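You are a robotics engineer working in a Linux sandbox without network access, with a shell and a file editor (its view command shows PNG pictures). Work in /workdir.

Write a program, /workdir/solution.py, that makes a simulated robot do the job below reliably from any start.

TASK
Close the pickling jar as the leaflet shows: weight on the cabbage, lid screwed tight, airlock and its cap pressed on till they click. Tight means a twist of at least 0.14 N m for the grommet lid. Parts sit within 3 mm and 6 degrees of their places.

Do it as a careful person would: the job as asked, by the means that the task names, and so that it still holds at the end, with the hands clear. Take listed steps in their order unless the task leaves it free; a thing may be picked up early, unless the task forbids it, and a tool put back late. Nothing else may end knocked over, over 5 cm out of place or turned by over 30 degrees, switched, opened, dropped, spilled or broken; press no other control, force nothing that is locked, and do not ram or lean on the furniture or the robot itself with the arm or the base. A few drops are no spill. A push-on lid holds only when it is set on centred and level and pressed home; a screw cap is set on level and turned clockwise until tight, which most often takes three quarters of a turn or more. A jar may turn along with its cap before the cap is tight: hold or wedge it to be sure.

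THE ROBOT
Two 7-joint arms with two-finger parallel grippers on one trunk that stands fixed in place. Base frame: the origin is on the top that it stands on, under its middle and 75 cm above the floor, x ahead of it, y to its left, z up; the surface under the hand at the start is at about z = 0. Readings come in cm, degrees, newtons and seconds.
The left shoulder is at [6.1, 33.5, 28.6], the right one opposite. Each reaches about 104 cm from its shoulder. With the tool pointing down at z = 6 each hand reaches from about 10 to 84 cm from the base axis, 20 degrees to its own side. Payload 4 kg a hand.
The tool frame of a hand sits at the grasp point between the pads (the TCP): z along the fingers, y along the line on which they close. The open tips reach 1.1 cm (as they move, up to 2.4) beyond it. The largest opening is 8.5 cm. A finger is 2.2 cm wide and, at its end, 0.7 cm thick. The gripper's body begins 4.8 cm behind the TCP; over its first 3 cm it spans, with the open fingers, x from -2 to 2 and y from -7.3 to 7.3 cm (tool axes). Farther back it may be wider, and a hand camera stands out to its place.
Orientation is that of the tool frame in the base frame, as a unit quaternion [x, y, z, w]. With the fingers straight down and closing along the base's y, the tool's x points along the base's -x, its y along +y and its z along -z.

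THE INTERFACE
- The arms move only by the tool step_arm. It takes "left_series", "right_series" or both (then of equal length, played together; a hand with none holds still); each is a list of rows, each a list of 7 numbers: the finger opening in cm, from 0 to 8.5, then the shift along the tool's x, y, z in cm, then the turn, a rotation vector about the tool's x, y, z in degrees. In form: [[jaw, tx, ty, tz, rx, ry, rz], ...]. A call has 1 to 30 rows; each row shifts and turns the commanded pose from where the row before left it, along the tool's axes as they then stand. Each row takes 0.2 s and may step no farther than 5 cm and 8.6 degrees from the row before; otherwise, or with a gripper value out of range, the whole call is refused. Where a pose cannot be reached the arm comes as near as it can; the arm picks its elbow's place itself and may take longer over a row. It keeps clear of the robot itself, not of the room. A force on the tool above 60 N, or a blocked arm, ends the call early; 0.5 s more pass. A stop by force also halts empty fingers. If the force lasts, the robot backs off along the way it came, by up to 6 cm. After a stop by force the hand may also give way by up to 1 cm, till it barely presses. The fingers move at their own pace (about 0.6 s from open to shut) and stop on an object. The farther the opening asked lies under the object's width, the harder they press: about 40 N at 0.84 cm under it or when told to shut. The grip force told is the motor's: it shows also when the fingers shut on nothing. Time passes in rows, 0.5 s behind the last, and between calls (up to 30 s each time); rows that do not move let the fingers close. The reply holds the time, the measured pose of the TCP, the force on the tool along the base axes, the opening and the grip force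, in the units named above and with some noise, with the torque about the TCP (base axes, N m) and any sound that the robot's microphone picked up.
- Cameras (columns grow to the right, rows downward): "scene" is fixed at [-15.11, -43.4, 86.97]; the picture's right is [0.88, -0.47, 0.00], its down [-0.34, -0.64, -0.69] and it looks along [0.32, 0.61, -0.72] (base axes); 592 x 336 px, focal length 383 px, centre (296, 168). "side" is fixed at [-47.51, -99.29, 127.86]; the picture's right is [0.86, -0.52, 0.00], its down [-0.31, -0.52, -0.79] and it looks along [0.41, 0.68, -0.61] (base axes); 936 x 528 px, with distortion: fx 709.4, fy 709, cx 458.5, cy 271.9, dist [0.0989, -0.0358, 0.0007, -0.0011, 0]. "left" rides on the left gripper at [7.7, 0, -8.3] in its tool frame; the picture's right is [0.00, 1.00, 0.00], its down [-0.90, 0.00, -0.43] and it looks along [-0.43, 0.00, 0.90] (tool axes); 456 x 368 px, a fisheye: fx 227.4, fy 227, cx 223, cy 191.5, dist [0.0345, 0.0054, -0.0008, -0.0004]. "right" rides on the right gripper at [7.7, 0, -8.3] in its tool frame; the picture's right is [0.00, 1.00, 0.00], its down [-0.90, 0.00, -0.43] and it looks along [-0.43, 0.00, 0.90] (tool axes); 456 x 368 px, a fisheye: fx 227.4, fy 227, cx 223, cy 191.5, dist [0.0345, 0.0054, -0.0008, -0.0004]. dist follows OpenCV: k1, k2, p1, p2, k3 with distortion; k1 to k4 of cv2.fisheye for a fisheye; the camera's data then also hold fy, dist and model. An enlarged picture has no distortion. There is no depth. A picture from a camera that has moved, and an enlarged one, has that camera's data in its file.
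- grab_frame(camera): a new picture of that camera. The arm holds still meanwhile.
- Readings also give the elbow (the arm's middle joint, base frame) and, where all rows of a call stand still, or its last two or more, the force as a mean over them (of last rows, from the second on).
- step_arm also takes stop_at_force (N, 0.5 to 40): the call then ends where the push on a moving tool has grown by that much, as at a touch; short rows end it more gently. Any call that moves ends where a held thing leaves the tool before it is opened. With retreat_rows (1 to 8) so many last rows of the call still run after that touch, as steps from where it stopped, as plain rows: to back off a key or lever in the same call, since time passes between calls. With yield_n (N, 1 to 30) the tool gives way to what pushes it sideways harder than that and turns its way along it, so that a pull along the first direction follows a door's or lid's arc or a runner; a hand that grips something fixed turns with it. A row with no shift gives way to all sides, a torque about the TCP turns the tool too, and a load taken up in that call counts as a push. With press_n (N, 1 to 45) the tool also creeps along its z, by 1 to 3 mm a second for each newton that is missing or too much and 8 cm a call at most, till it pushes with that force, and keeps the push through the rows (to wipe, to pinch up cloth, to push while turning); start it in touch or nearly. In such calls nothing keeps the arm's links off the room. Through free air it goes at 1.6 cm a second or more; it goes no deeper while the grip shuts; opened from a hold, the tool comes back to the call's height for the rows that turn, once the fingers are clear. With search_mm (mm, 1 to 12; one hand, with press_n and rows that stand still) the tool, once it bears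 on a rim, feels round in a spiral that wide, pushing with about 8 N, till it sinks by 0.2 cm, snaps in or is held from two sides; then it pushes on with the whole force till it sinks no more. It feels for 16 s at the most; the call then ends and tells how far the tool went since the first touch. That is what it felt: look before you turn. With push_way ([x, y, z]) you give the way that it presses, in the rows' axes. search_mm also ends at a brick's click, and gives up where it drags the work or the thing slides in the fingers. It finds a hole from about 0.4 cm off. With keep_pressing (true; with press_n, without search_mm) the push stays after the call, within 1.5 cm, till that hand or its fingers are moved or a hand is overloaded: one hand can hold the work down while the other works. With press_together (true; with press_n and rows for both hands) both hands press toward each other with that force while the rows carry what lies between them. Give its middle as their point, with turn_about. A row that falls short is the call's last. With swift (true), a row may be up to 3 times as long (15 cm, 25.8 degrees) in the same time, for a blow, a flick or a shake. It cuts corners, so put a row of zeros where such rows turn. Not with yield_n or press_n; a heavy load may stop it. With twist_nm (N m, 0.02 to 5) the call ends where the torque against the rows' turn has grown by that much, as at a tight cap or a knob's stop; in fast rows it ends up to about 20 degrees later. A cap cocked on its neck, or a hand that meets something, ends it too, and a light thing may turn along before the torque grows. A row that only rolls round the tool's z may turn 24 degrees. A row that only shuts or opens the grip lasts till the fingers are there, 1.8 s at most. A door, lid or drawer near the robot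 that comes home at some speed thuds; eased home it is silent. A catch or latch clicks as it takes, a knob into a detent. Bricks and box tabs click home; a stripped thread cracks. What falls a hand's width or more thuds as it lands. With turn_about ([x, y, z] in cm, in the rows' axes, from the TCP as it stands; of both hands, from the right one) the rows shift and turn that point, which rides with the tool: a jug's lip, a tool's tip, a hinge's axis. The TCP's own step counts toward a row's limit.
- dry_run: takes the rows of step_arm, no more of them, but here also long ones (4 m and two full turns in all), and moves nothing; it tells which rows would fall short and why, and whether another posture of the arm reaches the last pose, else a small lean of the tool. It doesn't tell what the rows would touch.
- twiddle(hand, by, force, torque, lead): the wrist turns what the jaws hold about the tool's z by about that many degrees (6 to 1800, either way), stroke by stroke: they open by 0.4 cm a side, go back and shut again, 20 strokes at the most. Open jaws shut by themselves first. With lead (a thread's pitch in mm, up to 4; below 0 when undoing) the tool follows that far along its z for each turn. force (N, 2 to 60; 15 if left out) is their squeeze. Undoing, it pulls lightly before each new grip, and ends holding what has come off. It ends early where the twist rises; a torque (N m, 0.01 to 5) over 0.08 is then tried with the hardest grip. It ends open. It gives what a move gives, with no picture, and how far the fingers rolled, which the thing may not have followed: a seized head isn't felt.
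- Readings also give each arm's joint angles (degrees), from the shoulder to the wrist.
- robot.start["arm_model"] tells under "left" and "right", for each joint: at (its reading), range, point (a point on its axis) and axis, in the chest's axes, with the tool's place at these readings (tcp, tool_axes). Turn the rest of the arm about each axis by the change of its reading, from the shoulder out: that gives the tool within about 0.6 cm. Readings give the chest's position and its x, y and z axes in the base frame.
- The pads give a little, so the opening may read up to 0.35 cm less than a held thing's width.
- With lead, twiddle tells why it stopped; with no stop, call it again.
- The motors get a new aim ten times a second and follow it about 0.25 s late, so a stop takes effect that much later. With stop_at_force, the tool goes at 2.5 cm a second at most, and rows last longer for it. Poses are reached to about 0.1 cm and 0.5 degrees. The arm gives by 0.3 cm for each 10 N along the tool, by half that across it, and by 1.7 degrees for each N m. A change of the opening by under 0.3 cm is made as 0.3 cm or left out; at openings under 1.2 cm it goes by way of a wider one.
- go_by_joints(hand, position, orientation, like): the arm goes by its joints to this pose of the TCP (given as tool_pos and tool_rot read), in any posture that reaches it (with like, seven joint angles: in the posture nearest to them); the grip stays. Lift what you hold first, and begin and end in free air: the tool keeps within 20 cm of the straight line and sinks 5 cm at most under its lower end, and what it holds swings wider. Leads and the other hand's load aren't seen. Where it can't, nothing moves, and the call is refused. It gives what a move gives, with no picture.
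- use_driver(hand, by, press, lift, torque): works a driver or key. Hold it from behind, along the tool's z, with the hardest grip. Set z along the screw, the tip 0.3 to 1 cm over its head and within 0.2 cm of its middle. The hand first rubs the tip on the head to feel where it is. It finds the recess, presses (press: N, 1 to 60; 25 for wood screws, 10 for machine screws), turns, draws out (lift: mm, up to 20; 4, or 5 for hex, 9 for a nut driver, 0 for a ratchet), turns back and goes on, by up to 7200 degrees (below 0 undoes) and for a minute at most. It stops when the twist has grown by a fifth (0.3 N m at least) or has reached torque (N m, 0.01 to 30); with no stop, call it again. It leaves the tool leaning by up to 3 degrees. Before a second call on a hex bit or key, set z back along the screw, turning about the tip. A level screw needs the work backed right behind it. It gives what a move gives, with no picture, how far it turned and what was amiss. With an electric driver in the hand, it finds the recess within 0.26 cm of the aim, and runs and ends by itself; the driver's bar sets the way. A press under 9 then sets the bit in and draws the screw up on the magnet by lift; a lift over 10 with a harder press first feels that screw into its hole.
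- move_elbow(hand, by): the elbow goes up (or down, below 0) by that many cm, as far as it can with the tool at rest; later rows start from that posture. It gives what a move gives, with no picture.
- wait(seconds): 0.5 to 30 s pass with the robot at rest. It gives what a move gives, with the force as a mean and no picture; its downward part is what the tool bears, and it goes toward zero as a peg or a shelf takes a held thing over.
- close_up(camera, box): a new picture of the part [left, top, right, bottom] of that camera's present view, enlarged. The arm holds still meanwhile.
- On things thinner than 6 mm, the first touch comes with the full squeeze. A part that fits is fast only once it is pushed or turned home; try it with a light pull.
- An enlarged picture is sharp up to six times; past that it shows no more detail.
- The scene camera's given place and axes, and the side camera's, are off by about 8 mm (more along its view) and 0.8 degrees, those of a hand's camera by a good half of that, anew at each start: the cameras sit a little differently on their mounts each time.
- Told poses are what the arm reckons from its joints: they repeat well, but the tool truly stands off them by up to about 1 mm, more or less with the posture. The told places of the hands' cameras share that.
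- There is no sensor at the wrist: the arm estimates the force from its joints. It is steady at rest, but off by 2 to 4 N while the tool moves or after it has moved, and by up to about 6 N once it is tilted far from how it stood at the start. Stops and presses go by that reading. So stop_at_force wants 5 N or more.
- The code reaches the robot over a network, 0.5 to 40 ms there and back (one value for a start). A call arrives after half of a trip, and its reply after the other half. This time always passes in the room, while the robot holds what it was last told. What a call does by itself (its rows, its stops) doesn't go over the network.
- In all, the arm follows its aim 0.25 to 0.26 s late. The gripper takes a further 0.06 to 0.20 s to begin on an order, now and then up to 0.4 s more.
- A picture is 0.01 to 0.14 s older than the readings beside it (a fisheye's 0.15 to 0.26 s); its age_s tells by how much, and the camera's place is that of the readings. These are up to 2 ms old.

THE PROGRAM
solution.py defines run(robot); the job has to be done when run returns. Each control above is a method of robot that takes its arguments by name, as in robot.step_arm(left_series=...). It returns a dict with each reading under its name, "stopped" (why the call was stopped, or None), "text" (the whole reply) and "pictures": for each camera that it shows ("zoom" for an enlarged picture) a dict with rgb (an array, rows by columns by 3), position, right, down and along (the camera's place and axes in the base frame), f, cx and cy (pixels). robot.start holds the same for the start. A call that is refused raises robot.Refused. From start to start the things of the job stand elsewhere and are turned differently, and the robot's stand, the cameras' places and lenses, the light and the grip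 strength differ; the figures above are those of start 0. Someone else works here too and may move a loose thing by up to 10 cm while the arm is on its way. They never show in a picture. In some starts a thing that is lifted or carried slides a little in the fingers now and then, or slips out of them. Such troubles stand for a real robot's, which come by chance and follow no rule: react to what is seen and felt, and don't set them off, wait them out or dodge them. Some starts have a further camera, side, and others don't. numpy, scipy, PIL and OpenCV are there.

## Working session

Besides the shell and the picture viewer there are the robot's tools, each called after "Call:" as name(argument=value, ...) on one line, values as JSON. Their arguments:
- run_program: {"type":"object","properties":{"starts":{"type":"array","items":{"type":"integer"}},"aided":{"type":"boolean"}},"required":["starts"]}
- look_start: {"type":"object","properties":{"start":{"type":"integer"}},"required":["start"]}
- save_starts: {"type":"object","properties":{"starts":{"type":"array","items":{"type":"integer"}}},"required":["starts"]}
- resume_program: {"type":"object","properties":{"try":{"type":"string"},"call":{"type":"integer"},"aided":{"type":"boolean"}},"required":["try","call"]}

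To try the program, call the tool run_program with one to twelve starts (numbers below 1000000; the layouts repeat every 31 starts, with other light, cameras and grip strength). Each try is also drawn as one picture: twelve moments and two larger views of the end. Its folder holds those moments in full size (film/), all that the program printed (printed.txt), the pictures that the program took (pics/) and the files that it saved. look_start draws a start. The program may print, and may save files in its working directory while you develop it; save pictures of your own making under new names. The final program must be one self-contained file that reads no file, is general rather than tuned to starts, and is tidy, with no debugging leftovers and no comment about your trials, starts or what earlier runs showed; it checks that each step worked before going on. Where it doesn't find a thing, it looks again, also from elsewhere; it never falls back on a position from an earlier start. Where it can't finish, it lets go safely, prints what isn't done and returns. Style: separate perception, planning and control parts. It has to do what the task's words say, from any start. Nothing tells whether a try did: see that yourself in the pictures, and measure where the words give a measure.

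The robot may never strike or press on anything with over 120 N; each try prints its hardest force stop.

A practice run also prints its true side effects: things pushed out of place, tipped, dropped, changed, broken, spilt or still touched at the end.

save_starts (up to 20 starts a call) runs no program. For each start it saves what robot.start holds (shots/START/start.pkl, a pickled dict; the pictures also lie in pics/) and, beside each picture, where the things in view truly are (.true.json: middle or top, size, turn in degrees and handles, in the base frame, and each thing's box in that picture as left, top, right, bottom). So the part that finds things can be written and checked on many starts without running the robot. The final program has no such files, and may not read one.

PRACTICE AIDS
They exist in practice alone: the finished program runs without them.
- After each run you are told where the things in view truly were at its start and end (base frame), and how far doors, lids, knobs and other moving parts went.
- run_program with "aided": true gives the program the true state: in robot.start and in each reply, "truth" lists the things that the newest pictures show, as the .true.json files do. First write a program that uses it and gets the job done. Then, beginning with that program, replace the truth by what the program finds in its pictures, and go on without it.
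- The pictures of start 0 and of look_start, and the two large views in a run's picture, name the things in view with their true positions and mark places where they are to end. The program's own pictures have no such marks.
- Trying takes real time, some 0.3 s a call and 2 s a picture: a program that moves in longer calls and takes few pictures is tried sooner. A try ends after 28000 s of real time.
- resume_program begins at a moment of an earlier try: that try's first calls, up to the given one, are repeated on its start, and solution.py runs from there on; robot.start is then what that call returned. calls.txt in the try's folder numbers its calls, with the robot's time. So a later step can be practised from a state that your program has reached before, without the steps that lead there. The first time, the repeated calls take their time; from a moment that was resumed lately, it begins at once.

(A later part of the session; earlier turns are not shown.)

Call:
run_program(starts=[1295,1296,1297,1298,1299,1300,1301,1271,1272,1273,1276,1277])

```text
start 1295: the program ran to its end; ended at 941 s after 520 calls; force stops 0; side effects: none; picture: runs/082_start1295/film.png
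truly, at the start (base frame, cm): pickling jar middle [22.0, -38.0, 7.8], turned -90.0 degrees; pickle weight middle [25.0, -50.9, 2.9], turned -167.0 degrees; float bell middle [13.1, -56.6, 3.7], turned 92.0 degrees; grommet lid middle [28.8, -21.6, 2.9], turned -32.0 degrees; airlock cup middle [-1.8, -19.4, 1.8], turned -167.0 degrees; vent cap middle [24.3, -60.9, 2.1], turned 165.0 degrees; nutcracker lever middle [40.8, 20.0, 19.6], turned to -95.0 degrees (shut -95.0, open 0.0); masa ball middle [50.1, -10.1, 3.3]; masa ball middle [59.1, -11.1, 3.3]; pastry dough middle [57.0, 4.0, 3.3]; pastry board middle [57.0, 0.0, 0.8], turned 180.0 degrees; butter churn crank middle [72.0, 23.1, 23.7], turned to -0.0 degrees (shut 0.0, open 360.0)
truly, at the end (base frame, cm): pickling jar middle [22.0, -38.0, 7.8], turned -91.0 degrees; pickle weight middle [22.1, -38.0, 12.1], turned 164.0 degrees; float bell middle [22.1, -38.0, 20.7], turned 177.0 degrees; grommet lid middle [22.0, -38.0, 15.1], turned 68.0 degrees; airlock cup middle [22.0, -38.0, 18.7], turned 15.0 degrees; vent cap middle [22.0, -38.0, 23.3], turned -85.0 degrees; pickling board middle [25.5, -37.0, 2.1], turned -90.0 degrees; cherry stoner plunger middle [27.0, 39.0, 18.7], slid to -0.0 (shut 0.0, open 3.4); pickling leaflet middle [53.5, -37.9, 13.3], turned -88.0 degrees
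truly, parts that move: nutcracker lever turns from -95 (shut) to 0 (open) degrees: -95 at the start, -95 to -94.8 on the way, -94.8 at the end; butter churn crank turns from 0 (shut) to 360 (open) degrees: -0 at the start, -0 to -0 on the way, -0 at the end; cherry stoner plunger slides from 0 (shut) to 34 (open) mm: -0 at the start, -0 to -0 on the way, -0 at the end
Trouble: the fingers did not close on the weight
Trouble: the weight is not quite where it was seen
Trouble: the weight is no longer in the fingers
Trouble: the arm cannot bring the airlock cup to the jar
The jar is closed.

start 1296: the program ran to its end; ended at 520 s after 336 calls; force stops 0; side effects: none; picture: runs/082_start1296/film.png
truly, at the start (base frame, cm): pickling jar middle [27.0, 7.0, 7.8], turned -90.0 degrees; pickle weight middle [38.2, 2.2, 2.9], turned -95.0 degrees; float bell middle [17.5, 5.4, 3.7], turned -85.0 degrees; grommet lid middle [39.0, 16.7, 2.9], turned 81.0 degrees; airlock cup middle [19.8, 15.5, 2.8], turned 91.0 degrees; vent cap middle [22.4, -13.3, 2.1], turned -5.0 degrees; nutcracker lever middle [45.8, 65.0, 19.6], turned to -95.0 degrees (shut -95.0, open 0.0); masa ball middle [55.1, 34.9, 3.3]; pastry dough middle [62.1, 49.0, 3.3]; masa ball middle [64.1, 33.9, 3.3]; pastry board middle [62.0, 45.0, 0.8], turned 180.0 degrees; pickling leaflet middle [58.1, 7.5, 13.3], turned -87.0 degrees; pickling board middle [30.5, 8.0, 2.1], turned -90.0 degrees; scrap cup middle [60.0, 64.5, 3.0], turned 180.0 degrees; butter churn crank middle [77.0, 68.1, 23.7], turned to -0.0 degrees (shut 0.0, open 360.0); bean jug middle [52.0, -22.1, 4.3], turned -90.0 degrees
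truly, at the end (base frame, cm): pickling jar middle [27.0, 7.1, 7.8], turned -90.0 degrees; pickle weight middle [27.1, 7.2, 12.1], turned -94.0 degrees; float bell middle [26.9, 7.1, 20.7], turned -108.0 degrees; grommet lid middle [27.0, 7.1, 15.1], turned -124.0 degrees; airlock cup middle [27.0, 7.1, 18.7], turned 159.0 degrees; vent cap middle [27.0, 7.1, 23.3], turned 37.0 degrees; pickling board middle [30.5, 8.0, 2.1], turned -90.0 degrees; cherry stoner plunger middle [32.0, 84.0, 18.7], slid to -0.0 (shut 0.0, open 3.4); nutcracker lever middle [45.8, 65.0, 19.6], turned to -95.0 degrees (shut -95.0, open 0.0); pickling leaflet middle [58.1, 7.5, 13.3], turned -87.0 degrees
truly, parts that move: nutcracker lever turns from -95 (shut) to 0 (open) degrees: -95 at the start, -95 to -95 on the way, -95 at the end; butter churn crank turns from 0 (shut) to 360 (open) degrees: -0 at the start, -0 to -0 on the way, -0 at the end; cherry stoner plunger slides from 0 (shut) to 34 (open) mm: -0 at the start, -0 to -0 on the way, -0 at the end
Trouble: the weight is no longer in the fingers
The jar is closed.

start 1297: the program ran to its end; ended at 582 s after 384 calls; force stops 0; side effects: none; picture: runs/082_start1297/film.png
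truly, at the start (base frame, cm): pickling jar middle [22.0, 2.0, 7.8], turned -90.0 degrees; pickle weight middle [33.0, 10.2, 2.9], turned -62.0 degrees; float bell middle [20.6, -18.6, 3.7], turned -121.0 degrees; grommet lid middle [23.1, 24.2, 2.9], turned -85.0 degrees; airlock cup middle [36.4, 42.3, 1.8], turned 86.0 degrees; vent cap middle [14.7, -7.9, 2.1], turned 177.0 degrees; pickling leaflet middle [50.5, 3.0, 13.3], turned -90.0 degrees; bean jug middle [47.0, -27.1, 4.3], turned -90.0 degrees; pickling board middle [25.5, 3.0, 2.1], turned -90.0 degrees; masa ball middle [50.1, 29.9, 3.3]
truly, at the end (base frame, cm): pickling jar middle [22.0, 2.2, 7.8], turned -93.0 degrees; pickle weight middle [22.1, 2.2, 12.1], turned -95.0 degrees; float bell middle [22.0, 2.1, 20.7], turned -145.0 degrees; grommet lid middle [22.0, 2.2, 15.1], turned 79.0 degrees; airlock cup middle [22.0, 2.2, 18.7], turned -120.0 degrees; vent cap middle [22.0, 2.2, 23.3], turned -166.0 degrees; cherry stoner plunger middle [27.0, 79.0, 18.7], slid to -0.0 (shut 0.0, open 3.4); pickling board middle [25.5, 3.0, 2.1], turned -90.0 degrees; nutcracker lever middle [40.8, 60.0, 19.6], turned to -95.0 degrees (shut -95.0, open 0.0); pickling leaflet middle [50.5, 3.0, 13.3], turned -90.0 degrees
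truly, parts that move: cherry stoner plunger slides from 0 (shut) to 34 (open) mm: -0 at the start, -0 to -0 on the way, -0 at the end; nutcracker lever turns from -95 (shut) to 0 (open) degrees: -95 at the start, -95 to -95 on the way, -95 at the end
Trouble: the airlock cup is no longer in the fingers
Trouble: the airlock cup is not quite where it was seen
Trouble: the airlock cup is not quite where it was seen
Trouble: the airlock cup is not quite where it was seen
Trouble: the airlock cup is not quite where it was seen
Trouble: the airlock cup is not quite where it was seen
The jar is closed.

start 1298: the program ran to its end; ended at 577 s after 370 calls; force stops 0; side effects: none; picture: runs/082_start1298/film.png
truly, at the start (base frame, cm): pickling jar middle [22.0, -3.0, 7.8], turned -90.0 degrees; pickle weight middle [23.5, -14.1, 2.9], turned 178.0 degrees; float bell middle [22.3, -24.2, 3.7], turned 15.0 degrees; grommet lid middle [28.5, 14.1, 2.9], turned 2.0 degrees; airlock cup middle [16.4, 12.6, 2.8], turned 45.0 degrees; vent cap middle [12.1, -22.8, 2.1], turned -90.0 degrees; bean jug middle [47.0, -32.1, 4.3], turned -90.0 degrees; pickling leaflet middle [53.2, -3.2, 13.3], turned -91.0 degrees; pickling board middle [25.5, -2.0, 2.1], turned -90.0 degrees; masa ball middle [50.1, 24.9, 3.3]; masa ball middle [59.1, 23.9, 3.3]
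truly, at the end (base frame, cm): pickling jar middle [21.9, -2.7, 7.8], turned -92.0 degrees; pickle weight middle [21.9, -2.8, 12.1], turned -124.0 degrees; float bell middle [21.7, -2.8, 20.7], turned 67.0 degrees; grommet lid middle [21.9, -2.7, 15.1], turned 171.0 degrees; airlock cup middle [21.9, -2.7, 18.7], turned -60.0 degrees; vent cap middle [21.9, -2.7, 23.3], turned -170.0 degrees; cherry stoner plunger middle [27.0, 74.0, 18.7], slid to -0.0 (shut 0.0, open 3.4); pickling board middle [25.3, -1.9, 2.1], turned -90.0 degrees; nutcracker lever middle [40.8, 55.0, 19.6], turned to -95.0 degrees (shut -95.0, open 0.0); pickling leaflet middle [53.2, -3.2, 13.3], turned -91.0 degrees
truly, parts that move: cherry stoner plunger slides from 0 (shut) to 34 (open) mm: -0 at the start, -0 to -0 on the way, -0 at the end; nutcracker lever turns from -95 (shut) to 0 (open) degrees: -95 at the start, -95 to -95 on the way, -95 at the end
Trouble: the lid is no longer in the fingers
The jar is closed.

start 1299: the program ran to its end; ended at 696 s after 430 calls; force stops 0; side effects: none; picture: runs/082_start1299/film.png
truly, at the start (base frame, cm): pickling jar middle [27.0, 7.0, 7.8], turned -90.0 degrees; pickle weight middle [38.6, 6.8, 2.9], turned -71.0 degrees; float bell middle [14.1, 25.3, 1.0], turned -84.0 degrees; grommet lid middle [38.9, 28.5, 2.9], turned 92.0 degrees; airlock cup middle [26.2, 44.1, 1.8], turned -89.0 degrees; vent cap middle [28.6, -14.1, 2.1], turned -23.0 degrees; nutcracker lever middle [45.8, 65.0, 19.6], turned to -95.0 degrees (shut -95.0, open 0.0); pickling leaflet middle [55.5, 8.0, 13.3], turned -90.0 degrees; pastry dough middle [62.1, 49.0, 3.3]; masa ball middle [55.1, 34.9, 3.3]; pickling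 board middle [30.5, 8.0, 2.1], turned -90.0 degrees; pastry board middle [62.0, 45.0, 0.8], turned 180.0 degrees; nutcracker middle [33.5, 65.0, 3.4], turned -90.0 degrees; scrap cup middle [60.0, 64.5, 3.0], turned 180.0 degrees; masa ball middle [64.1, 33.9, 3.3]; butter churn crank middle [77.0, 68.1, 23.7], turned to -0.0 degrees (shut 0.0, open 360.0)
truly, at the end (base frame, cm): pickling jar middle [27.0, 7.1, 7.8], turned -94.0 degrees; pickle weight middle [27.1, 7.1, 12.1], turned -45.0 degrees; float bell middle [27.1, 7.0, 20.7], turned -116.0 degrees; grommet lid middle [27.0, 7.1, 15.1], turned -112.0 degrees; airlock cup middle [27.0, 7.1, 18.7], turned 39.0 degrees; vent cap middle [27.0, 7.1, 23.3], turned -63.0 degrees; pickling board middle [30.5, 8.0, 2.1], turned -90.0 degrees; cherry stoner plunger middle [32.0, 84.0, 18.7], slid to -0.0 (shut 0.0, open 3.4); nutcracker lever middle [45.8, 65.0, 19.6], turned to -95.0 degrees (shut -95.0, open 0.0); pickling leaflet middle [55.5, 8.0, 13.3], turned -90.0 degrees
truly, parts that move: nutcracker lever turns from -95 (shut) to 0 (open) degrees: -95 at the start, -95 to -95 on the way, -95 at the end; butter churn crank turns from 0 (shut) to 360 (open) degrees: -0 at the start, -0 to -0 on the way, -0 at the end; cherry stoner plunger slides from 0 (shut) to 34 (open) mm: -0 at the start, -0 to -0 on the way, -0 at the end
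Trouble: the fingers did not close on the airlock cup
Trouble: the airlock cup is not quite where it was seen
The jar is closed.

start 1300: the program ran to its end; ended at 749 s after 437 calls; force stops 0; side effects: none; picture: runs/082_start1300/film.png
truly, at the start (base frame, cm): pickling jar middle [27.0, -33.0, 7.8], turned -90.0 degrees; pickle weight middle [35.7, -47.6, 2.9], turned 36.0 degrees; float bell middle [13.6, -28.5, 1.0], turned 100.0 degrees; grommet lid middle [30.7, -19.6, 2.9], turned 33.0 degrees; airlock cup middle [20.7, -17.8, 2.8], turned -180.0 degrees; vent cap middle [24.3, -53.0, 2.1], turned 134.0 degrees; pickling leaflet middle [56.0, -32.8, 13.3], turned -88.0 degrees; nutcracker lever middle [45.8, 25.0, 19.6], turned to -95.0 degrees (shut -95.0, open 0.0); masa ball middle [55.1, -5.1, 3.3]; pickling board middle [30.5, -32.0, 2.1], turned -90.0 degrees; bean jug middle [52.0, -62.1, 4.3], turned -90.0 degrees; masa ball middle [64.1, -6.1, 3.3]; pastry dough middle [62.0, 9.0, 3.3]; pastry board middle [62.0, 5.0, 0.8], turned 180.0 degrees
truly, at the end (base frame, cm): pickling jar middle [27.0, -33.0, 7.8], turned -91.0 degrees; pickle weight middle [27.0, -33.0, 12.1], turned 95.0 degrees; float bell middle [27.0, -32.9, 20.7], turned -143.0 degrees; grommet lid middle [27.0, -33.0, 15.1], turned -108.0 degrees; airlock cup middle [27.0, -33.0, 18.7], turned -109.0 degrees; vent cap middle [27.0, -33.0, 23.3], turned -116.0 degrees; pickling board middle [30.5, -32.0, 2.1], turned -90.0 degrees; cherry stoner plunger middle [32.0, 44.0, 18.7], slid to -0.0 (shut 0.0, open 3.4); pickling leaflet middle [56.0, -32.8, 13.3], turned -88.0 degrees
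truly, parts that move: nutcracker lever turns from -95 (shut) to 0 (open) degrees: -95 at the start, -95 to -95 on the way, -95 at the end; cherry stoner plunger slides from 0 (shut) to 34 (open) mm: -0 at the start, -0 to -0 on the way, -0 at the end
Trouble: the fingers did not close on the airlock cup
Trouble: the airlock cup is not quite where it was seen
The jar is closed.

start 1301: the program ran to its end; ended at 571 s after 364 calls; force stops 0; side effects: none; picture: runs/082_start1301/film.png
truly, at the start (base frame, cm): pickling jar middle [21.9, 0.8, 7.8], turned -89.0 degrees; pickle weight middle [27.5, 11.0, 2.9], turned 93.0 degrees; float bell middle [20.0, 12.3, 3.7], turned 144.0 degrees; grommet lid middle [21.9, 22.4, 2.9], turned 86.0 degrees; airlock cup middle [14.0, 13.1, 2.8], turned 64.0 degrees; vent cap middle [12.1, -1.3, 2.1], turned 43.0 degrees; nutcracker lever middle [40.8, 60.0, 19.6], turned to -95.0 degrees (shut -95.0, open 0.0); pickling leaflet middle [50.8, 2.0, 13.3], turned -91.0 degrees; pastry dough middle [57.1, 44.0, 3.3]; pickling board middle [25.3, 1.8, 2.1], turned -89.0 degrees; masa ball middle [50.1, 29.9, 3.3]; scrap cup middle [55.0, 59.5, 3.0], turned 180.0 degrees; pastry board middle [57.0, 40.0, 0.8], turned 180.0 degrees; butter churn crank middle [72.0, 63.1, 23.7], turned to -0.0 degrees (shut 0.0, open 360.0); nutcracker middle [28.5, 60.0, 3.4], turned -90.0 degrees; masa ball middle [59.1, 28.9, 3.3]
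truly, at the end (base frame, cm): pickling jar middle [22.0, 0.9, 7.8], turned -94.0 degrees; pickle weight middle [22.0, 0.9, 12.1], turned 59.0 degrees; float bell middle [22.1, 0.9, 20.7], turned 154.0 degrees; grommet lid middle [22.0, 0.9, 15.1], turned -119.0 degrees; airlock cup middle [22.0, 0.9, 18.7], turned -60.0 degrees; vent cap middle [22.0, 0.9, 23.3], turned -28.0 degrees; cherry stoner plunger middle [27.0, 79.0, 18.7], slid to -0.0 (shut 0.0, open 3.4); pickling board middle [25.4, 1.8, 2.1], turned -89.0 degrees; nutcracker lever middle [40.8, 60.0, 19.6], turned to -95.0 degrees (shut -95.0, open 0.0); pickling leaflet middle [50.8, 2.0, 13.3], turned -91.0 degrees
truly, parts that move: nutcracker lever turns from -95 (shut) to 0 (open) degrees: -95 at the start, -95 to -95 on the way, -95 at the end; butter churn crank turns from 0 (shut) to 360 (open) degrees: -0 at the start, -0 to -0 on the way, -0 at the end; cherry stoner plunger slides from 0 (shut) to 34 (open) mm: -0 at the start, -0 to -0 on the way, -0 at the end
The jar is closed.

start 1271: the program ran to its end; ended at 498 s after 319 calls; force stops 0; side effects: none; picture: runs/082_start1271/film.png
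truly, at the start (base frame, cm): pickling jar middle [22.0, 2.0, 7.8], turned -90.0 degrees; pickle weight middle [35.1, 20.9, 2.9], turned 92.0 degrees; float bell middle [12.7, 4.8, 3.7], turned -115.0 degrees; grommet lid middle [23.8, 18.2, 2.9], turned -10.0 degrees; airlock cup middle [12.6, 16.4, 2.8], turned -85.0 degrees; vent cap middle [22.2, -21.1, 2.1], turned 43.0 degrees; pickling leaflet middle [50.5, 3.0, 13.3], turned -90.0 degrees; pickling board middle [25.5, 3.0, 2.1], turned -90.0 degrees; nutcracker lever middle [40.8, 60.0, 19.6], turned to -95.0 degrees (shut -95.0, open 0.0); masa ball middle [50.1, 29.9, 3.3]; bean jug middle [47.0, -27.1, 4.3], turned -90.0 degrees; masa ball middle [59.1, 28.9, 3.3]; pastry dough middle [57.1, 44.0, 3.3]
truly, at the end (base frame, cm): pickling jar middle [22.0, 2.2, 7.8], turned -93.0 degrees; pickle weight middle [22.0, 2.2, 12.1], turned 148.0 degrees; float bell middle [22.0, 2.2, 20.7], turned -115.0 degrees; grommet lid middle [22.0, 2.2, 15.1], turned 157.0 degrees; airlock cup middle [22.0, 2.2, 18.7], turned -60.0 degrees; vent cap middle [22.0, 2.2, 23.3], turned -37.0 degrees; cherry stoner plunger middle [27.0, 79.0, 18.7], slid to -0.0 (shut 0.0, open 3.4); pickling board middle [25.5, 3.0, 2.1], turned -90.0 degrees; nutcracker lever middle [40.8, 60.0, 19.6], turned to -95.0 degrees (shut -95.0, open 0.0); pickling leaflet middle [50.5, 3.0, 13.3], turned -90.0 degrees
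truly, parts that move: nutcracker lever turns from -95 (shut) to 0 (open) degrees: -95 at the start, -95 to -95 on the way, -95 at the end; cherry stoner plunger slides from 0 (shut) to 34 (open) mm: -0 at the start, -0 to -0 on the way, -0 at the end
Trouble: the fingers did not close on the weight
Trouble: the weight is not quite where it was seen
The jar is closed.

start 1272: the program ran to its end; ended at 711 s after 411 calls; force stops 0; side effects: none; picture: runs/082_start1272/film.png
truly, at the start (base frame, cm): pickling jar middle [26.7, -32.1, 7.8], turned -89.0 degrees; pickle weight middle [30.1, -45.1, 2.9], turned -103.0 degrees; float bell middle [22.6, -51.1, 3.7], turned 92.0 degrees; grommet lid middle [29.8, -19.1, 2.9], turned -131.0 degrees; airlock cup middle [19.2, -18.3, 2.8], turned -179.0 degrees; vent cap middle [29.0, -54.1, 2.1], turned -34.0 degrees; nutcracker lever middle [45.8, 25.0, 19.6], turned to -95.0 degrees (shut -95.0, open 0.0); masa ball middle [55.1, -5.1, 3.3]; masa ball middle [64.1, -6.1, 3.3]; pickling leaflet middle [55.7, -32.5, 13.3], turned -89.0 degrees; pastry dough middle [62.0, 9.0, 3.3]; bean jug middle [52.0, -62.1, 4.3], turned -90.0 degrees; pickling board middle [30.1, -31.0, 2.1], turned -89.0 degrees; pastry board middle [62.0, 5.0, 0.8], turned 180.0 degrees
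truly, at the end (base frame, cm): pickling jar middle [26.8, -32.1, 7.8], turned -92.0 degrees; pickle weight middle [26.7, -32.2, 12.1], turned -46.0 degrees; float bell middle [26.8, -32.0, 20.7], turned 153.0 degrees; grommet lid middle [26.8, -32.1, 15.1], turned -24.0 degrees; airlock cup middle [26.8, -32.1, 18.7], turned 90.0 degrees; vent cap middle [26.8, -32.1, 23.3], turned 67.0 degrees; pickling board middle [30.2, -31.0, 2.1], turned -89.0 degrees; cherry stoner plunger middle [32.0, 44.0, 18.7], slid to -0.0 (shut 0.0, open 3.4); pickling leaflet middle [55.7, -32.5, 13.3], turned -89.0 degrees
truly, parts that move: nutcracker lever turns from -95 (shut) to 0 (open) degrees: -95 at the start, -95 to -95 on the way, -95 at the end; cherry stoner plunger slides from 0 (shut) to 34 (open) mm: -0 at the start, -0 to -0 on the way, -0 at the end
Trouble: the fingers did not close on the weight
Trouble: the weight is not quite where it was seen
Trouble: the airlock cup is not quite where it was seen
The jar is closed.

start 1273: the program ran to its end; ended at 496 s after 316 calls; force stops 0; side effects: none; picture: runs/082_start1273/film.png
truly, at the start (base frame, cm): pickling jar middle [22.0, -3.0, 7.8], turned -90.0 degrees; pickle weight middle [28.4, -17.9, 2.9], turned -162.0 degrees; float bell middle [12.7, 3.4, 3.7], turned 96.0 degrees; grommet lid middle [33.2, 18.2, 2.9], turned -130.0 degrees; airlock cup middle [21.5, 12.7, 2.8], turned -103.0 degrees; vent cap middle [12.3, -11.1, 2.1], turned -81.0 degrees; nutcracker lever middle [40.8, 55.0, 19.6], turned to -95.0 degrees (shut -95.0, open 0.0); masa ball middle [50.1, 24.9, 3.3]; pickling leaflet middle [50.5, -2.0, 13.3], turned -90.0 degrees; masa ball middle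 [59.1, 23.9, 3.3]; pastry dough middle [57.0, 39.0, 3.3]; pastry board middle [57.0, 35.0, 0.8], turned 180.0 degrees; pickling board middle [25.5, -2.0, 2.1], turned -90.0 degrees; bean jug middle [47.0, -32.1, 4.3], turned -90.0 degrees; nutcracker middle [28.5, 55.0, 3.4], turned -90.0 degrees
truly, at the end (base frame, cm): pickling jar middle [22.0, -2.9, 7.8], turned -89.0 degrees; pickle weight middle [22.0, -2.9, 12.1], turned -106.0 degrees; float bell middle [22.0, -2.8, 20.7], turned 126.0 degrees; grommet lid middle [22.0, -2.9, 15.1], turned 87.0 degrees; airlock cup middle [22.0, -2.9, 18.7], turned -61.0 degrees; vent cap middle [22.0, -2.9, 23.3], turned -77.0 degrees; cherry stoner plunger middle [27.0, 74.0, 18.7], slid to -0.0 (shut 0.0, open 3.4); pickling board middle [25.5, -2.0, 2.1], turned -90.0 degrees; nutcracker lever middle [40.8, 55.0, 19.6], turned to -95.0 degrees (shut -95.0, open 0.0); pickling leaflet middle [50.5, -2.0, 13.3], turned -90.0 degrees
truly, parts that move: nutcracker lever turns from -95 (shut) to 0 (open) degrees: -95 at the start, -95 to -95 on the way, -95 at the end; cherry stoner plunger slides from 0 (shut) to 34 (open) mm: -0 at the start, -0 to -0 on the way, -0 at the end
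The jar is closed.

start 1276: the program ran to its end; ended at 856 s after 507 calls; force stops 0; side effects: none; picture: runs/082_start1276/film.png
truly, at the start (base frame, cm): pickling jar middle [26.7, -32.3, 7.8], turned -90.0 degrees; pickle weight middle [32.3, -45.8, 2.9], turned 69.0 degrees; float bell middle [18.8, -53.6, 3.7], turned 14.0 degrees; grommet lid middle [36.4, -19.5, 2.9], turned -116.0 degrees; airlock cup middle [21.5, -18.0, 2.8], turned -93.0 degrees; vent cap middle [26.7, -54.3, 2.1], turned 54.0 degrees; masa ball middle [55.1, -5.1, 3.3]; masa ball middle [64.1, -6.1, 3.3]; pastry dough middle [62.0, 9.0, 3.3]; bean jug middle [52.0, -62.1, 4.3], turned -90.0 degrees; nutcracker lever middle [45.8, 25.0, 19.6], turned to -95.0 degrees (shut -95.0, open 0.0); pastry board middle [62.0, 5.0, 0.8], turned 180.0 degrees; pickling leaflet middle [59.6, -32.6, 13.3], turned -88.0 degrees; rolling pin middle [79.0, 6.0, 2.8], turned -90.0 degrees; butter churn crank middle [77.0, 28.1, 23.7], turned to -0.0 degrees (shut 0.0, open 360.0); pickling board middle [30.2, -31.3, 2.1], turned -90.0 degrees
truly, at the end (base frame, cm): pickling jar middle [26.8, -32.2, 7.8], turned -93.0 degrees; pickle weight middle [26.8, -32.2, 12.1], turned 155.0 degrees; float bell middle [26.9, -32.3, 20.7], turned 44.0 degrees; grommet lid middle [26.8, -32.2, 15.1], turned 98.0 degrees; airlock cup middle [26.8, -32.2, 18.7], turned -80.0 degrees; vent cap middle [26.8, -32.2, 23.3], turned 150.0 degrees; pickling board middle [30.3, -31.3, 2.1], turned -90.0 degrees; cherry stoner plunger middle [32.0, 44.0, 18.7], slid to -0.0 (shut 0.0, open 3.4); pickling leaflet middle [59.6, -32.6, 13.3], turned -88.0 degrees
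truly, parts that move: nutcracker lever turns from -95 (shut) to 0 (open) degrees: -95 at the start, -95 to -95 on the way, -95 at the end; butter churn crank turns from 0 (shut) to 360 (open) degrees: -0 at the start, -0 to -0 on the way, -0 at the end; cherry stoner plunger slides from 0 (shut) to 34 (open) mm: -0 at the start, -0 to -0 on the way, -0 at the end
Trouble: the weight has slid in the fingers
Trouble: the arm cannot bring the airlock cup to the jar
Trouble: the arm cannot bring the airlock cup to the jar
The jar is closed.

start 1277: the program ran to its end; ended at 816 s after 466 calls; force stops 0; side effects: none; picture: runs/082_start1277/film.png
truly, at the start (base frame, cm): pickling jar middle [26.9, -32.7, 7.8], turned -90.0 degrees; pickle weight middle [39.9, -32.7, 2.9], turned 142.0 degrees; float bell middle [18.0, -35.0, 3.7], turned 1.0 degrees; grommet lid middle [29.8, -17.9, 2.9], turned 160.0 degrees; airlock cup middle [20.2, -19.7, 2.8], turned -180.0 degrees; vent cap middle [26.3, -48.3, 2.1], turned -80.0 degrees; masa ball middle [55.1, -5.1, 3.3]; masa ball middle [64.1, -6.1, 3.3]; pickling leaflet middle [55.5, -32.0, 13.3], turned -90.0 degrees; pastry dough middle [62.0, 9.0, 3.3]; pastry board middle [62.0, 5.0, 0.8], turned 180.0 degrees; nutcracker lever middle [45.8, 25.0, 19.6], turned to -95.0 degrees (shut -95.0, open 0.0); bean jug middle [52.0, -62.1, 4.3], turned -90.0 degrees; rolling pin middle [79.0, 6.0, 2.8], turned -90.0 degrees; pickling board middle [30.4, -31.7, 2.1], turned -90.0 degrees; butter churn crank middle [77.0, 28.1, 23.7], turned to -0.0 degrees (shut 0.0, open 360.0)
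truly, at the end (base frame, cm): pickling jar middle [27.0, -32.7, 7.8], turned -94.0 degrees; pickle weight middle [27.0, -32.6, 12.1], turned 168.0 degrees; float bell middle [27.1, -32.7, 20.7], turned 54.0 degrees; grommet lid middle [27.0, -32.7, 15.1], turned -81.0 degrees; airlock cup middle [27.0, -32.7, 18.7], turned 141.0 degrees; vent cap middle [27.0, -32.7, 23.3], turned -19.0 degrees; pickling board middle [30.4, -31.7, 2.1], turned -90.0 degrees; cherry stoner plunger middle [32.0, 44.0, 18.7], slid to -0.0 (shut 0.0, open 3.4); pickling leaflet middle [55.5, -32.0, 13.3], turned -90.0 degrees
truly, parts that move: nutcracker lever turns from -95 (shut) to 0 (open) degrees: -95 at the start, -95 to -95 on the way, -95 at the end; butter churn crank turns from 0 (shut) to 360 (open) degrees: -0 at the start, -0 to -0 on the way, -0 at the end; cherry stoner plunger slides from 0 (shut) to 34 (open) mm: -0 at the start, -0 to -0 on the way, -0 at the end
Trouble: the fingers did not close on the lid
Trouble: the lid is not quite where it was seen
The jar is closed.
```

View /workdir/runs/082_start1295/film.png

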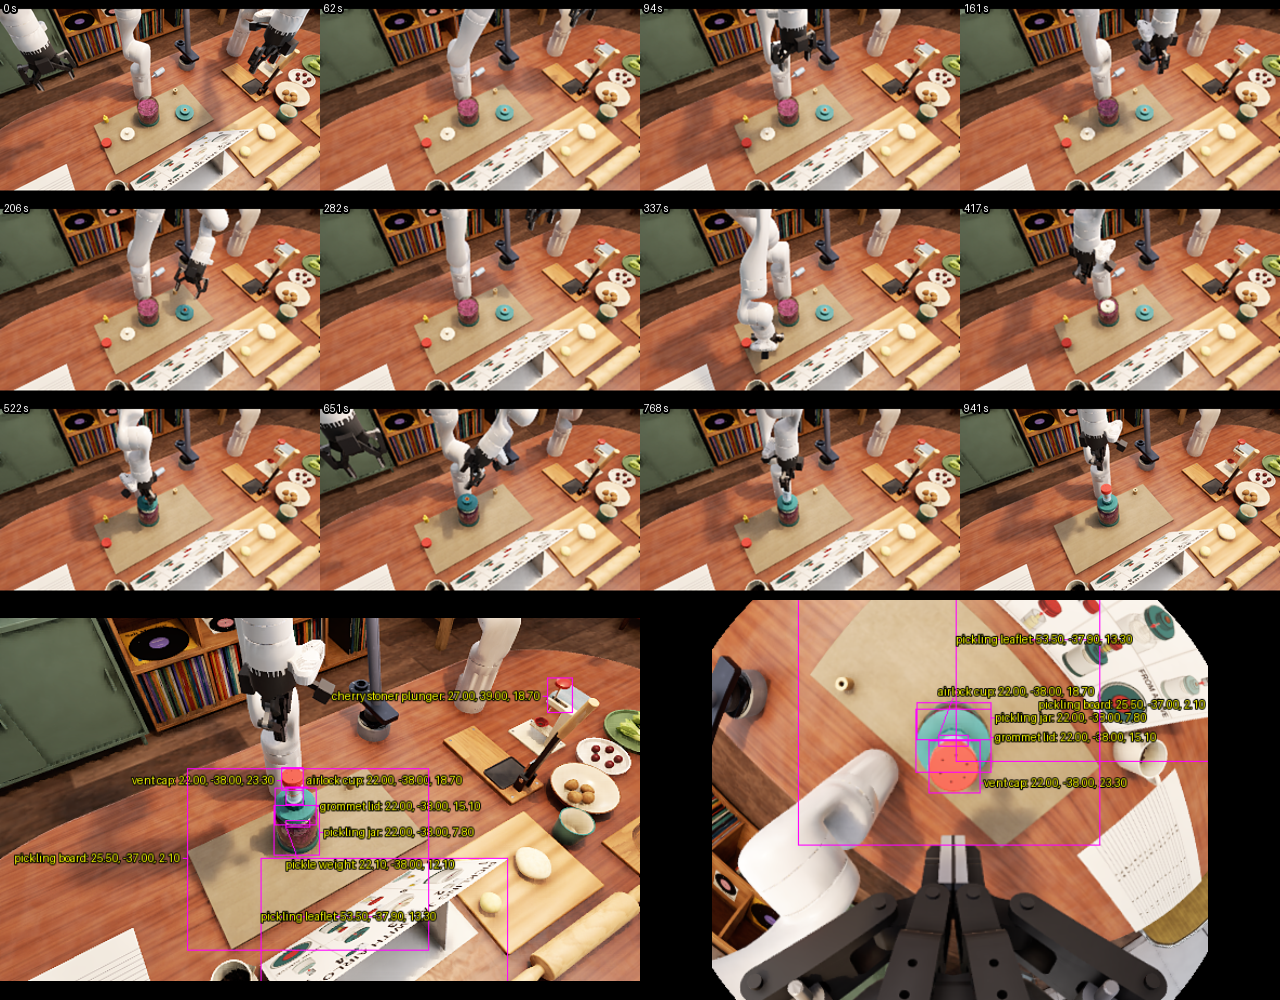

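```bash
cd /workdir; sed -n 118,168p src/d_plan.py; ls runs/082_start1295/ runs/082_start1295/film
```

```text
class Bench:
    """What is known of the surroundings: the board, the parts, and the zones to keep out of."""

    def __init__(self, board=None, places=()):
        self.board = board
        self.places = dict(places)

    def without(self, part):
        return Bench(self.board, (entry for entry in self.places.items() if entry[0] is not part))

    def floor(self, point):
        """Height of the surface under a point."""
        on_board = self.board is None or np.all(np.abs(self.board.inner(point)[:2]) < BOARD_HALF)
        return BOARD_TOP if on_board else 0.0

    def floor_distance(self, points):
        board = box_distance(self.board.inner(points).T, (*-BOARD_HALF, -5), (*BOARD_HALF, BOARD_TOP))
        return np.minimum(points[:, 2], board)

    def fixture_distance(self, points):
        """Distance to the robot's stand, to the leaflet behind the board and to the rest of the table."""
        across, along, height = self.board.inner(points).T
        leaflet = np.maximum(0.94 * (BOARD_HALF[0] + 1 - across) + 0.34 * height, height - 28)
        tall = np.minimum(np.maximum(height - 38, 20 - points[:, 0]), height - 20)  # room above, and by the shoulders
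        beyond = np.maximum(BOARD_HALF[1] + 21 - np.abs(along), tall)
        for place in self.places.values():
            if abs(self.board.inner(place.foot)[1]) > BOARD_HALF[1] + 9:    # where a part has rolled, there is room
                beyond = np.maximum(beyond, 13 - norm((points - place.foot)[:, :2]))
        mirrored = np.column_stack([points[:, 0], np.abs(points[:, 1]), points[:, 2]])
        return np.min([leaflet, beyond,
                       box_distance((norm(points[:, :2]), height), (-5, -5), (5, 8.7)),
                       box_distance(points.T, (-11.5, -2.7, 8.5), (7.8, 2.7, 10.4)),
                       line_distance(points, (0, 0, 10), (-24, 0, 90)) - 2.5,
                       line_distance(mirrored, (6, 33, 0), (6, 33, 30)) - 4.7,
                       norm(mirrored - (6, 33, 28)) - 7.0,
                       SOCKET.distance(Place(self.board.outer(SOCKET_AT), UP), points)], axis=0)

    def clearance(self, balls, apart_from=None, floor=True):
        """The gap left between balls and the surroundings."""
        points = balls[:, :3]
        gaps = self.fixture_distance(points)
        if floor:
            gaps = np.minimum(gaps, self.floor_distance(points))
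        for part, place in self.places.items():
            near = norm(points - part.middle(place)) < part.extent + balls[:, 3] + 3
            if part is not apart_from and near.any():
                gaps[near] = np.minimum(gaps[near], part.distance(place, points[near]))
        return (gaps - balls[:, 3]).min()


def placed_balls(poses, balls):
runs/082_start1295/:
calls.txt
film
film.png
pics
printed.txt
solution.py

runs/082_start1295/film:
00_0s.png
01_62s.png
02_94s.png
03_161s.png
04_206s.png
05_282s.png
06_337s.png
07_417s.png
08_522s.png
09_651s.png
10_768s.png
11_941s.png
```

```bash
cd /workdir && md5sum solution.py solution_final_c.py && wc -l solution.py && python3 -m py_compile solution.py && echo compiled && grep -n -E "open\(|pickle|np\.load|imread|imwrite|truth|os\.|log\(" solution.py | head -20; ls runs | tail -14
```

```text
0dd48f29751905d328e2416001615d64  solution.py
0dd48f29751905d328e2416001615d64  solution_final_c.py
2185 solution.py
compiled
368:            warm, sunny, light = (red - green) / top, (green - blue) / top, np.log(top / 260)
377:                "shade": lambda: 0.5 * np.log(green / 260)}[name]()
1218:    def into_the_open(self, arms, part):
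1888:    def move_into_the_open(self, part):
1890:        hand = self.take(self.planner.into_the_open(self.arms, part))
1924:            if direct and direct[0][1].cost > AWKWARD and not moved and self.move_into_the_open(part):
1932:            elif self.move_into_the_open(part):
2117:            self.move_into_the_open(part)
081_start2037
081_start2038
082_start1271
082_start1272
082_start1273
082_start1276
082_start1277
082_start1295
082_start1296
082_start1297
082_start1298
082_start1299
082_start1300
082_start1301
```

```bash
cd /workdir && for d in runs/082_*; do echo "== $d"; cat $d/printed.txt | cut -c1-160; done | head -150
```

```text
== runs/082_start1271
Trouble: the fingers did not close on the weight
Trouble: the weight is not quite where it was seen
The jar is closed.
== runs/082_start1272
Trouble: the fingers did not close on the weight
Trouble: the weight is not quite where it was seen
Trouble: the airlock cup is not quite where it was seen
The jar is closed.
== runs/082_start1273
The jar is closed.
== runs/082_start1276
Trouble: the weight has slid in the fingers
Trouble: the arm cannot bring the airlock cup to the jar
Trouble: the arm cannot bring the airlock cup to the jar
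The jar is closed.
== runs/082_start1277
Trouble: the fingers did not close on the lid
Trouble: the lid is not quite where it was seen
The jar is closed.
== runs/082_start1295
Trouble: the fingers did not close on the weight
Trouble: the weight is not quite where it was seen
Trouble: the weight is no longer in the fingers
Trouble: the arm cannot bring the airlock cup to the jar
The jar is closed.
== runs/082_start1296
Trouble: the weight is no longer in the fingers
The jar is closed.
== runs/082_start1297
Trouble: the airlock cup is no longer in the fingers
Trouble: the airlock cup is not quite where it was seen
Trouble: the airlock cup is not quite where it was seen
Trouble: the airlock cup is not quite where it was seen
Trouble: the airlock cup is not quite where it was seen
Trouble: the airlock cup is not quite where it was seen
The jar is closed.
== runs/082_start1298
Trouble: the lid is no longer in the fingers
The jar is closed.
== runs/082_start1299
Trouble: the fingers did not close on the airlock cup
Trouble: the airlock cup is not quite where it was seen
The jar is closed.
== runs/082_start1300
Trouble: the fingers did not close on the airlock cup
Trouble: the airlock cup is not quite where it was seen
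The jar is closed.
== runs/082_start1301
The jar is closed.
```

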